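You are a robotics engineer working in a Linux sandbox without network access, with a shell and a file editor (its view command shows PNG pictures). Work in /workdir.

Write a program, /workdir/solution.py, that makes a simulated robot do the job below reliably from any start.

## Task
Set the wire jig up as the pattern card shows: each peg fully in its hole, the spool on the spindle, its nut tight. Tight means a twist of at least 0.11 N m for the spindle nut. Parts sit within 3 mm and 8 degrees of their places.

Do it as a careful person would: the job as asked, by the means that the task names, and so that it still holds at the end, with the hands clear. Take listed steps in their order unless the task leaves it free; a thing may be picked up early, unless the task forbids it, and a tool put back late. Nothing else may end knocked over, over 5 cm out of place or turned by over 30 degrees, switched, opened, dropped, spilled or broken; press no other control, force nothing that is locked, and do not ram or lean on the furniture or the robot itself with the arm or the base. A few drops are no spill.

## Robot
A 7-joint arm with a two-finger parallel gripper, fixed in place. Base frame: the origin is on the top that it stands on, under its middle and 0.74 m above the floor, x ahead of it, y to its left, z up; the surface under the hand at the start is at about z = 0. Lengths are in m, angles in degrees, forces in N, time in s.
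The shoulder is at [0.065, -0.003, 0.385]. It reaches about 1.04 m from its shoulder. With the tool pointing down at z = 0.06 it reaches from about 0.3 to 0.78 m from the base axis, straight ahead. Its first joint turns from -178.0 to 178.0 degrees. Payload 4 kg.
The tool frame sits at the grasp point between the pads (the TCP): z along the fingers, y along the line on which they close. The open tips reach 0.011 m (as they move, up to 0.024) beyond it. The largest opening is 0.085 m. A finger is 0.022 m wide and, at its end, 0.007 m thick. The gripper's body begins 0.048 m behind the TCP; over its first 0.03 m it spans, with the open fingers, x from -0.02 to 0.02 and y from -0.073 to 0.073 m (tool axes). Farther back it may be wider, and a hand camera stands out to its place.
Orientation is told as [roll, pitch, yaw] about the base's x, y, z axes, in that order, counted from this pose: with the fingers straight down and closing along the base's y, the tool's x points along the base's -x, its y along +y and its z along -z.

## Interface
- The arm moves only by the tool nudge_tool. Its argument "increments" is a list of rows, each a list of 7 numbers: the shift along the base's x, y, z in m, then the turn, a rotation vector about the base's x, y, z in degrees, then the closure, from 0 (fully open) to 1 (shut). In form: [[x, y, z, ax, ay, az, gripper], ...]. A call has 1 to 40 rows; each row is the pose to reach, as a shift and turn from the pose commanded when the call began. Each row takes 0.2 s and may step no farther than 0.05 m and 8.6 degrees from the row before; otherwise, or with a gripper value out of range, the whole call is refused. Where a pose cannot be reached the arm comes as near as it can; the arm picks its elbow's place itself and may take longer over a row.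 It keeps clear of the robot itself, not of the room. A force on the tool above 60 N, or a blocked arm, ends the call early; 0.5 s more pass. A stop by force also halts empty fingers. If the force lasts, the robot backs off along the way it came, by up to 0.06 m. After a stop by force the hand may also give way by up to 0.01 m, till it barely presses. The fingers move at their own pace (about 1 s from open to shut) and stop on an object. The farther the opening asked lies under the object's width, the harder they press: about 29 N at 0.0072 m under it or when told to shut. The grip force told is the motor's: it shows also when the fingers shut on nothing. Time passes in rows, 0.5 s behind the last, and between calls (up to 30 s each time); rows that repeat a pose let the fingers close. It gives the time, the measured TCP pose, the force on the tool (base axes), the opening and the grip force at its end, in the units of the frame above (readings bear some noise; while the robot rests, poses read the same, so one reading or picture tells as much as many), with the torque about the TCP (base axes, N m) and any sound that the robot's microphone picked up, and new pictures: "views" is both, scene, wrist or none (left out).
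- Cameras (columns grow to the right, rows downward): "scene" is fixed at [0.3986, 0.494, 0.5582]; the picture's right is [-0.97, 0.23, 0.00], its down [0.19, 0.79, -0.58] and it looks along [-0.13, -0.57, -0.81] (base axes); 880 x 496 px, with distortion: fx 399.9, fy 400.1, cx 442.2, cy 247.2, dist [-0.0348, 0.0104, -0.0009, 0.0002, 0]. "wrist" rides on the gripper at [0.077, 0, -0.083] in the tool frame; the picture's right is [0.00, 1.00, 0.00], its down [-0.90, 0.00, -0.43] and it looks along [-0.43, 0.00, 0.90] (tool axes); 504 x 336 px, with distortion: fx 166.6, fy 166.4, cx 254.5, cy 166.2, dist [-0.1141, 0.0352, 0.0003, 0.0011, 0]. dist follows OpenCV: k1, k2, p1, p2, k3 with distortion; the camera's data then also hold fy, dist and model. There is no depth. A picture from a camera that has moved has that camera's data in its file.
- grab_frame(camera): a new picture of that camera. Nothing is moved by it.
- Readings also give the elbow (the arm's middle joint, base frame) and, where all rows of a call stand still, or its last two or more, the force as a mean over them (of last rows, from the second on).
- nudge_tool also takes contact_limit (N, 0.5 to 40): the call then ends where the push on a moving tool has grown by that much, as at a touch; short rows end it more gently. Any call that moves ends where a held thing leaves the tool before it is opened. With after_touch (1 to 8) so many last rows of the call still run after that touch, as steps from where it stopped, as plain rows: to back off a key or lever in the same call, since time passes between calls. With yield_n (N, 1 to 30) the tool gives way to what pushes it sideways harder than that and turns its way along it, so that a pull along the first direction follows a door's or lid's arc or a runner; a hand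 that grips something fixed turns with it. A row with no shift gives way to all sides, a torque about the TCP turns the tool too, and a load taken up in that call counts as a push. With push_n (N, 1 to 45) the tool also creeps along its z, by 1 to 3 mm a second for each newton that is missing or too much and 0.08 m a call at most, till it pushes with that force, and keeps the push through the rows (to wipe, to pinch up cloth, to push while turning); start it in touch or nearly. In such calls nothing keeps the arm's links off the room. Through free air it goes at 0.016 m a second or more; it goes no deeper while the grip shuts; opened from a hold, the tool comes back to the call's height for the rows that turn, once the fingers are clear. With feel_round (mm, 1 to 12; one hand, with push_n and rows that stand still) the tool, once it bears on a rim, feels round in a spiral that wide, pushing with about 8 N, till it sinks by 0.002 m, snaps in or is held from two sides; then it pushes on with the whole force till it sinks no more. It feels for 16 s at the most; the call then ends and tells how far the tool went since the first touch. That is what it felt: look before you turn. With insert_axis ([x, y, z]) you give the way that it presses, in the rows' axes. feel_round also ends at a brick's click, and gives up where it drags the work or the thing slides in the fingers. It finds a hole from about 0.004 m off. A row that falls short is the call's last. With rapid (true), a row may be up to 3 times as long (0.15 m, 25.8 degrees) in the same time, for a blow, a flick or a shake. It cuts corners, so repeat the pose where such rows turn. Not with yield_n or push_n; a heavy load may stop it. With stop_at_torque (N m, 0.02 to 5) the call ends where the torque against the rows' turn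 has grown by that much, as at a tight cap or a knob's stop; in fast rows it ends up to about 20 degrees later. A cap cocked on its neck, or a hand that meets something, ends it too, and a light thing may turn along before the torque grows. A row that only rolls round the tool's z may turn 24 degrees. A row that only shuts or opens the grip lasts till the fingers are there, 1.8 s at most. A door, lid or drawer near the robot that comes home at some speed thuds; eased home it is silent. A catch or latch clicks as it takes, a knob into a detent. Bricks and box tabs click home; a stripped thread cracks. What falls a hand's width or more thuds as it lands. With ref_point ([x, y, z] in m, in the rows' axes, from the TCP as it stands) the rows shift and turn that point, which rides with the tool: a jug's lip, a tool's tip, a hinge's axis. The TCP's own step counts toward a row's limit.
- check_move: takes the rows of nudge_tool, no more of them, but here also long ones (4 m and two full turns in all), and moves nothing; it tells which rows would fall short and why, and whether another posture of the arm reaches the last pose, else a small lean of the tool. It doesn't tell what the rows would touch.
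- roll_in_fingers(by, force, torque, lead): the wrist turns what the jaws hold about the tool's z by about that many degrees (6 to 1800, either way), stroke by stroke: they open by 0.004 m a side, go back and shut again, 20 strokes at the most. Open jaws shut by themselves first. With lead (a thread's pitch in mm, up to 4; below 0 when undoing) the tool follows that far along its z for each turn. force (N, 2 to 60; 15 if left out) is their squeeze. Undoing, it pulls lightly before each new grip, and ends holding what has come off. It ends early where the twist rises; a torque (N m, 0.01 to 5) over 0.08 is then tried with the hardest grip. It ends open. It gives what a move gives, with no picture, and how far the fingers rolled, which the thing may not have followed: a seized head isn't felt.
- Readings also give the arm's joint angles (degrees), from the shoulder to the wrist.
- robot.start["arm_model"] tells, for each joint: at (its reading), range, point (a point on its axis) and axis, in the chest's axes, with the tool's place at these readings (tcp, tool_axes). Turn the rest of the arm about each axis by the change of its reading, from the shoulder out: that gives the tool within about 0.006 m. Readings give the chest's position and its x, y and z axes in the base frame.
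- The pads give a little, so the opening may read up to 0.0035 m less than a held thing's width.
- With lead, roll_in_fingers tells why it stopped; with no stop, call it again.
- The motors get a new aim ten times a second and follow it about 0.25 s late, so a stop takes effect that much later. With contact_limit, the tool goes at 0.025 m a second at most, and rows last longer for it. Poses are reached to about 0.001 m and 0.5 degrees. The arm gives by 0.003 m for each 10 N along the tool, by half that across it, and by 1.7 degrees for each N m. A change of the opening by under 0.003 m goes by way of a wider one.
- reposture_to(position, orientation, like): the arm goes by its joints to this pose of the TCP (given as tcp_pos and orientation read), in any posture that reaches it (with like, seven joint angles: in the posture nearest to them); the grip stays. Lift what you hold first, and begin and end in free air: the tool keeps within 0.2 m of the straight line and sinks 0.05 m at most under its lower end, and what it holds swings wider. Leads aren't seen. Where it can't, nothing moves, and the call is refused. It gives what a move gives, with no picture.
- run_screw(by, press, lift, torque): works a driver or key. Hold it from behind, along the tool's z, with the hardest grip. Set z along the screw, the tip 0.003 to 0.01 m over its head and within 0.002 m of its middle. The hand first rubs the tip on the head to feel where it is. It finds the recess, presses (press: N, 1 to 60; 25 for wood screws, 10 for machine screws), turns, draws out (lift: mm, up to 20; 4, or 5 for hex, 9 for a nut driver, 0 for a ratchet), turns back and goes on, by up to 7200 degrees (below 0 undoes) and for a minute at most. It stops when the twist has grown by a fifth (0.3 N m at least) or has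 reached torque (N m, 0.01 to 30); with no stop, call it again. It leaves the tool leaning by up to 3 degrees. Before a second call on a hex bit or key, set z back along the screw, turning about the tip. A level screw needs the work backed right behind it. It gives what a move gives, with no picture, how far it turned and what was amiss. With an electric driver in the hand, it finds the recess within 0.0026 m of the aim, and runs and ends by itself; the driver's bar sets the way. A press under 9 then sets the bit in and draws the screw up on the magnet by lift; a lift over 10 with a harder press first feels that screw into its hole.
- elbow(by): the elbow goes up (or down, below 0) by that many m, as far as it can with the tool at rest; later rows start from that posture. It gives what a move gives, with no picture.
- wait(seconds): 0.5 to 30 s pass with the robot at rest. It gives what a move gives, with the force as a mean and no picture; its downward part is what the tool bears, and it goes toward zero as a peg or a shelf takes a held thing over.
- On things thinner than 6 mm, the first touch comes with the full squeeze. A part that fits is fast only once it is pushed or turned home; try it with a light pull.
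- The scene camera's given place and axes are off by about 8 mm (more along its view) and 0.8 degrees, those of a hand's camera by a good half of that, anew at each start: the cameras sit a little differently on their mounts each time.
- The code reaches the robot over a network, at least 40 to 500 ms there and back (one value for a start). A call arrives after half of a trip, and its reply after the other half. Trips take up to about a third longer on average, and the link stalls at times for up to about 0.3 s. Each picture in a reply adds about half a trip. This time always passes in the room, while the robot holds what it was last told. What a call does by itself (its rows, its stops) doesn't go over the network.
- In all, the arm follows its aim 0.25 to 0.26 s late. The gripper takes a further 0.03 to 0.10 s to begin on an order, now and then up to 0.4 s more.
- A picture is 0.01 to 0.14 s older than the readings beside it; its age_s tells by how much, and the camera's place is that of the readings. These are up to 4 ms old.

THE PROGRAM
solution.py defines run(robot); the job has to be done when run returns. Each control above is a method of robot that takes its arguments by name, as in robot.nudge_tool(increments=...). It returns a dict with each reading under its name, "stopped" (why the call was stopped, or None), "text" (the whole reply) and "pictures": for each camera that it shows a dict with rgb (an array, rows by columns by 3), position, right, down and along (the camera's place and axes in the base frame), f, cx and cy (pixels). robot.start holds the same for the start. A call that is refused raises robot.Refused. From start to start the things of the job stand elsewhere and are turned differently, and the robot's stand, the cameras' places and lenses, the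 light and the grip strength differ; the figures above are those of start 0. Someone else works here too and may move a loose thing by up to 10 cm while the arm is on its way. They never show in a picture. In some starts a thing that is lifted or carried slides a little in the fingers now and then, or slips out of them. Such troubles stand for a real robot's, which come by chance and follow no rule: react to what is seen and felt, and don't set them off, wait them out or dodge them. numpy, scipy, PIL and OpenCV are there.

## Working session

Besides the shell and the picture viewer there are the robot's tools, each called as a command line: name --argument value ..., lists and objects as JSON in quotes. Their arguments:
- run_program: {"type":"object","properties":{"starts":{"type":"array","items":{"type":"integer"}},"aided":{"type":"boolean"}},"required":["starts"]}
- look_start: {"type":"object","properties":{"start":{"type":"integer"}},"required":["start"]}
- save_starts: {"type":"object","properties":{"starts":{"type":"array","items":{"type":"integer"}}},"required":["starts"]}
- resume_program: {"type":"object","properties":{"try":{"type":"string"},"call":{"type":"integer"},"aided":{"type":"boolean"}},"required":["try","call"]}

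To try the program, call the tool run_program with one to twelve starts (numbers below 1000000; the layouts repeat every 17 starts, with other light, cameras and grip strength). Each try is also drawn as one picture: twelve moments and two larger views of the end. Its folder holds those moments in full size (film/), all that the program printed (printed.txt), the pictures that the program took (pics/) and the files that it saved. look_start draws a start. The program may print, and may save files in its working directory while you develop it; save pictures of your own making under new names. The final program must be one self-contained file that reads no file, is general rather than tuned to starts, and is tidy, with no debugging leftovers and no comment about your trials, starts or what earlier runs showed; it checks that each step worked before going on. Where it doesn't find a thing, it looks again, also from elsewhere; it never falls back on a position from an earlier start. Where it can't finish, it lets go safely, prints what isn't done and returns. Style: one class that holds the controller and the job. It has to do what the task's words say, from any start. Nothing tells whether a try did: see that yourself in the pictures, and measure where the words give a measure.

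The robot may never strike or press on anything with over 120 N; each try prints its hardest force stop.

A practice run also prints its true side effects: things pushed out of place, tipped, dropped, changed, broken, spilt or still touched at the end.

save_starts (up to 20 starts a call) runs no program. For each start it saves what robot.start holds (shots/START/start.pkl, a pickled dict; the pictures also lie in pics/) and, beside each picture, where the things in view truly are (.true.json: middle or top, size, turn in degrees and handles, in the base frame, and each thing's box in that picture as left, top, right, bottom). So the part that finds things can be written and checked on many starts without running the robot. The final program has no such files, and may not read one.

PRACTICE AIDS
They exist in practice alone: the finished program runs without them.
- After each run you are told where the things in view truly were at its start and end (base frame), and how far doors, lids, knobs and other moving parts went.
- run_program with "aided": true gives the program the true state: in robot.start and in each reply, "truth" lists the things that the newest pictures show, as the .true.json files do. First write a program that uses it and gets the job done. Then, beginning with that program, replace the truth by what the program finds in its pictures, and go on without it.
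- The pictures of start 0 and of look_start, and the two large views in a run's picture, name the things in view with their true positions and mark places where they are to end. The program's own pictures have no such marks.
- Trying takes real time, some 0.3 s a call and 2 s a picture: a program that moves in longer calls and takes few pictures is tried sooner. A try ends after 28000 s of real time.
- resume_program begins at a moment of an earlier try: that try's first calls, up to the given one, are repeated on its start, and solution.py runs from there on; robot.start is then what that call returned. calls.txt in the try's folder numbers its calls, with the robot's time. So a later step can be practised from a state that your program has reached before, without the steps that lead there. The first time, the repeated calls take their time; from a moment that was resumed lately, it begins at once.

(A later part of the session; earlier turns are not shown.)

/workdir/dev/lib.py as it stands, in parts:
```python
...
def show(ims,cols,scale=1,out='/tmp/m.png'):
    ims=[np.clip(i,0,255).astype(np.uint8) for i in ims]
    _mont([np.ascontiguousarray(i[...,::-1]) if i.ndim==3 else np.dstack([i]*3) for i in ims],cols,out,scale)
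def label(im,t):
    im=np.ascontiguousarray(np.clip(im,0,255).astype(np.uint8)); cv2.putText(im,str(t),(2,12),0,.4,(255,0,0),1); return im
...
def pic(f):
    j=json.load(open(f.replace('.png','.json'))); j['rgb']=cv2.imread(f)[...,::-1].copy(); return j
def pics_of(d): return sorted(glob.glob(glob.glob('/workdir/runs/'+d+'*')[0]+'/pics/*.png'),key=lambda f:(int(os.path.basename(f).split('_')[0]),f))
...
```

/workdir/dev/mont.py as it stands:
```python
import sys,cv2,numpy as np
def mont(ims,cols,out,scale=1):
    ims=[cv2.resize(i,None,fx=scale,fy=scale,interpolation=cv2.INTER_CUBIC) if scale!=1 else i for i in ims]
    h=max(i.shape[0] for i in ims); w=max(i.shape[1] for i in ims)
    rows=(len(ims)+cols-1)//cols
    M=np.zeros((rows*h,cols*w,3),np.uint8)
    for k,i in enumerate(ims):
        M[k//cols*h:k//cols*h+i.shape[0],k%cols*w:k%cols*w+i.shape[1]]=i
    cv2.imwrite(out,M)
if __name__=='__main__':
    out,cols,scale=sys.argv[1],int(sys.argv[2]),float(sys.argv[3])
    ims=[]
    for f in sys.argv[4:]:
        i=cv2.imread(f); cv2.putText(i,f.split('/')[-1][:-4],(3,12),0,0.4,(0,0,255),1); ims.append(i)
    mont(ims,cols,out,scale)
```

View /workdir/runs/047_start510006/film.png

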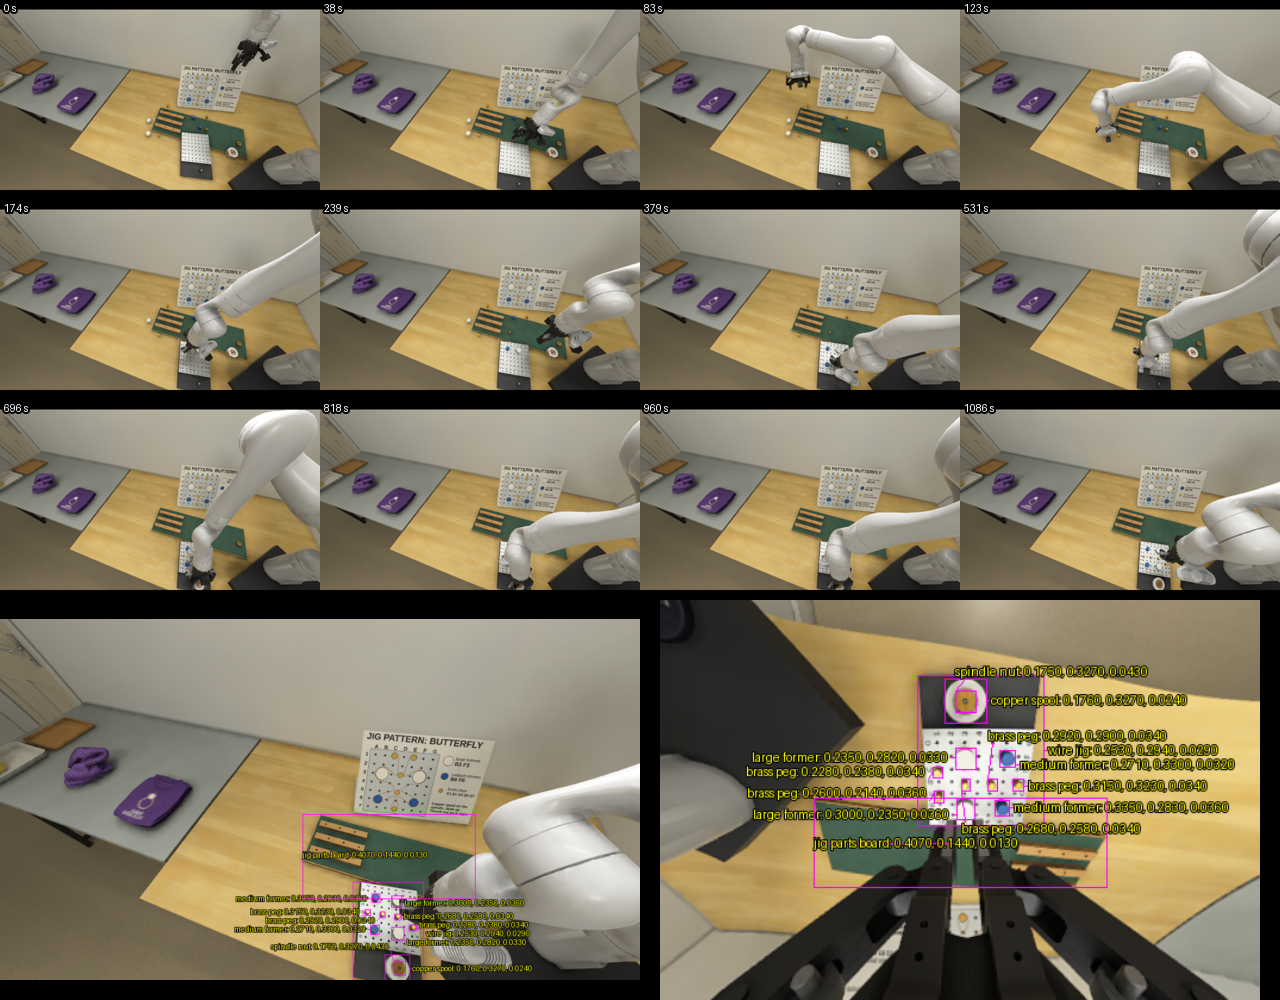

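```bash
cd /workdir && head -32 runs/047_start510006/calls.txt | tr '\n' ';'; echo; python3 - <<'EOF'
exec(open('dev/lib.py').read())
fs=[f for f in pics_of('047_start510006') if 'wrist' in f][:12]
ims=[]
for f in fs:
    j=pic(f)
    P=np.array(j['position']); r,d,a=[np.array(j[k]) for k in('right','down','along')]
    x=-.9*d-.43*a; z=-.43*d+.9*a
    print(os.path.basename(f),'camera',P,'tcp~',P-.077*x+.083*z)
    ims.append(label(j['rgb'],os.path.basename(f)))
show(ims,4)
EOF
```

```text
1 1.6 s nudge_tool;2 2.7 s nudge_tool;3 6.5 s reposture_to;4 7.9 s nudge_tool;5 8.3 s grab_frame;6 10.6 s nudge_tool;7 11.0 s grab_frame;8 14.4 s nudge_tool;9 14.8 s grab_frame;10 17.0 s elbow;11 20.8 s nudge_tool;12 22.7 s nudge_tool;13 23.1 s grab_frame;14 26.5 s nudge_tool;15 26.9 s grab_frame;16 29.5 s elbow;17 31.4 s nudge_tool;18 31.8 s grab_frame;19 34.6 s nudge_tool;20 35.0 s grab_frame;21 38.1 s nudge_tool;22 38.5 s grab_frame;23 42.7 s nudge_tool;24 43.1 s grab_frame;25 45.8 s nudge_tool;26 47.2 s elbow;27 50.0 s nudge_tool;28 64.7 s reposture_to;29 66.3 s nudge_tool;30 66.8 s grab_frame;31 71.3 s nudge_tool;32 71.7 s grab_frame;
000_wrist.png camera [ 0.442 -0.134  0.42 ] tcp~ [ 0.518 -0.134  0.337]
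006_wrist.png camera [0.412 0.097 0.417] tcp~ [0.383 0.168 0.334]
008_wrist.png camera [0.328 0.298 0.372] tcp~ [0.342 0.328 0.264]
011_wrist.png camera [0.49  0.121 0.356] tcp~ [0.502 0.127 0.244]
016_wrist.png camera [0.477 0.213 0.285] tcp~ [0.503 0.106 0.258]
019_wrist.png camera [0.313 0.251 0.19 ] tcp~ [0.354 0.186 0.107]
022_wrist.png camera [0.315 0.351 0.164] tcp~ [0.342 0.263 0.098]
025_wrist.png camera [0.199 0.331 0.155] tcp~ [0.296 0.284 0.119]
028_wrist.png camera [0.268 0.193 0.188] tcp~ [0.334 0.212 0.099]
030_wrist.png camera [0.356 0.242 0.188] tcp~ [0.304 0.195 0.099]
039_wrist.png camera [ 0.171 -0.058  0.247] tcp~ [ 0.146 -0.097  0.145]
042_wrist.png camera [0.245 0.216 0.263] tcp~ [0.285 0.191 0.16 ]
```

View /tmp/m.png

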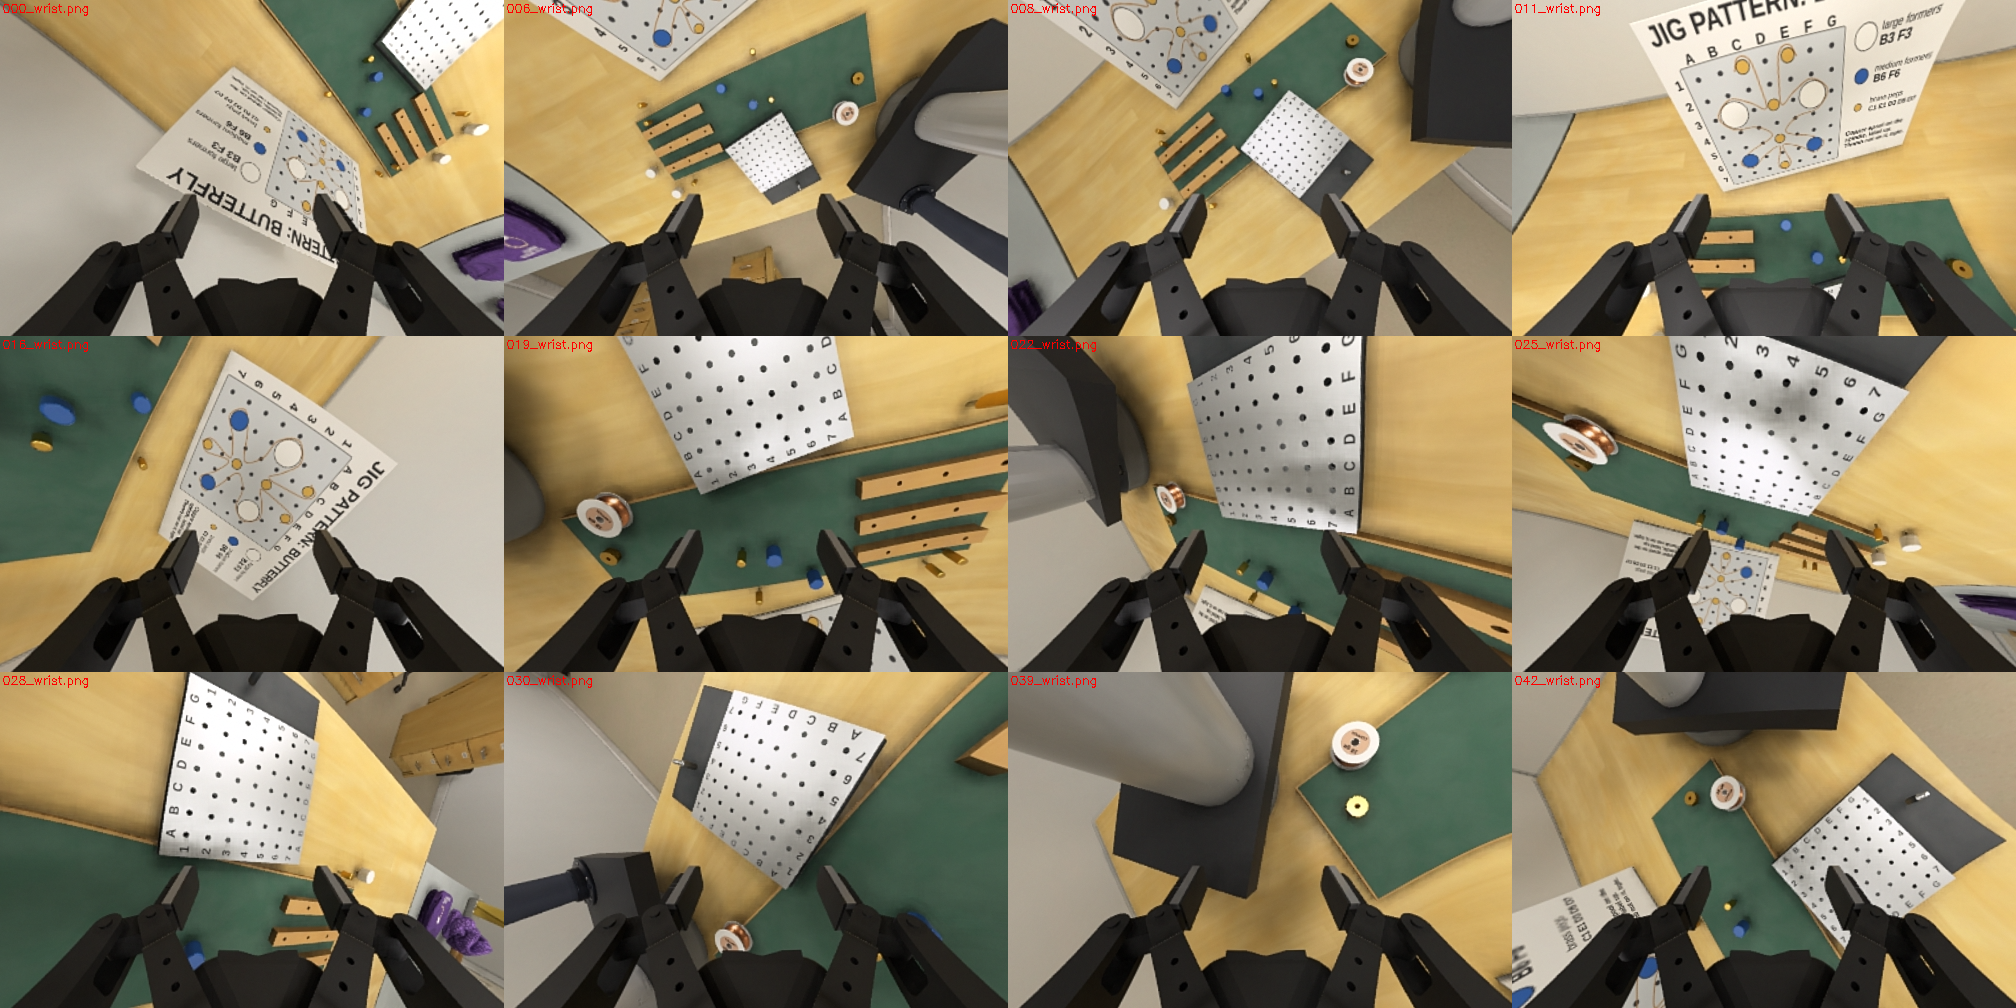

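```bash
cd /workdir && for d in runs/046_* runs/047_*; do cmp -s solution.py $d/solution.py && echo "$d same: $(tail -1 $d/printed.txt)" || echo "$d DIFFERS"; done; cat runs/04[67]_*/printed.txt | grep -v "is set up" ; python3 -c "import ast;ast.parse(open('solution.py').read());print('parses')"; grep -nE "open\(|pickle|truth|imwrite|imread" solution.py
```

```text
runs/046_start510000 same: The jig is set up as the card shows.
runs/046_start510001 same: The jig is set up as the card shows.
runs/046_start510002 same: The jig is set up as the card shows.
runs/046_start510004 same: The jig is set up as the card shows.
runs/046_start510005 same: The jig is set up as the card shows.
runs/046_start510007 same: The jig is set up as the card shows.
runs/046_start510008 same: The jig is set up as the card shows.
runs/046_start510011 same: The jig is set up as the card shows.
runs/046_start510012 same: The jig is set up as the card shows.
runs/046_start510013 same: The jig is set up as the card shows.
runs/046_start510014 same: The jig is set up as the card shows.
runs/046_start510016 same: The jig is set up as the card shows.
runs/047_start510003 same: The jig is set up as the card shows.
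runs/047_start510006 same: The jig is set up as the card shows.
runs/047_start510009 same: The jig is set up as the card shows.
runs/047_start510010 same: The jig is set up as the card shows.
runs/047_start510015 same: The jig is set up as the card shows.
Setback: no grip was found on the medium former.
Setback: the fingers missed the nut.
Setback: the fingers missed the spool.
Setback: the spool is no longer where it was.
Setback: the brass peg left the fingers.
Setback: the nut is no longer where it was.
Setback: the large former left the fingers.
Setback: the nut left the fingers.
parses
```

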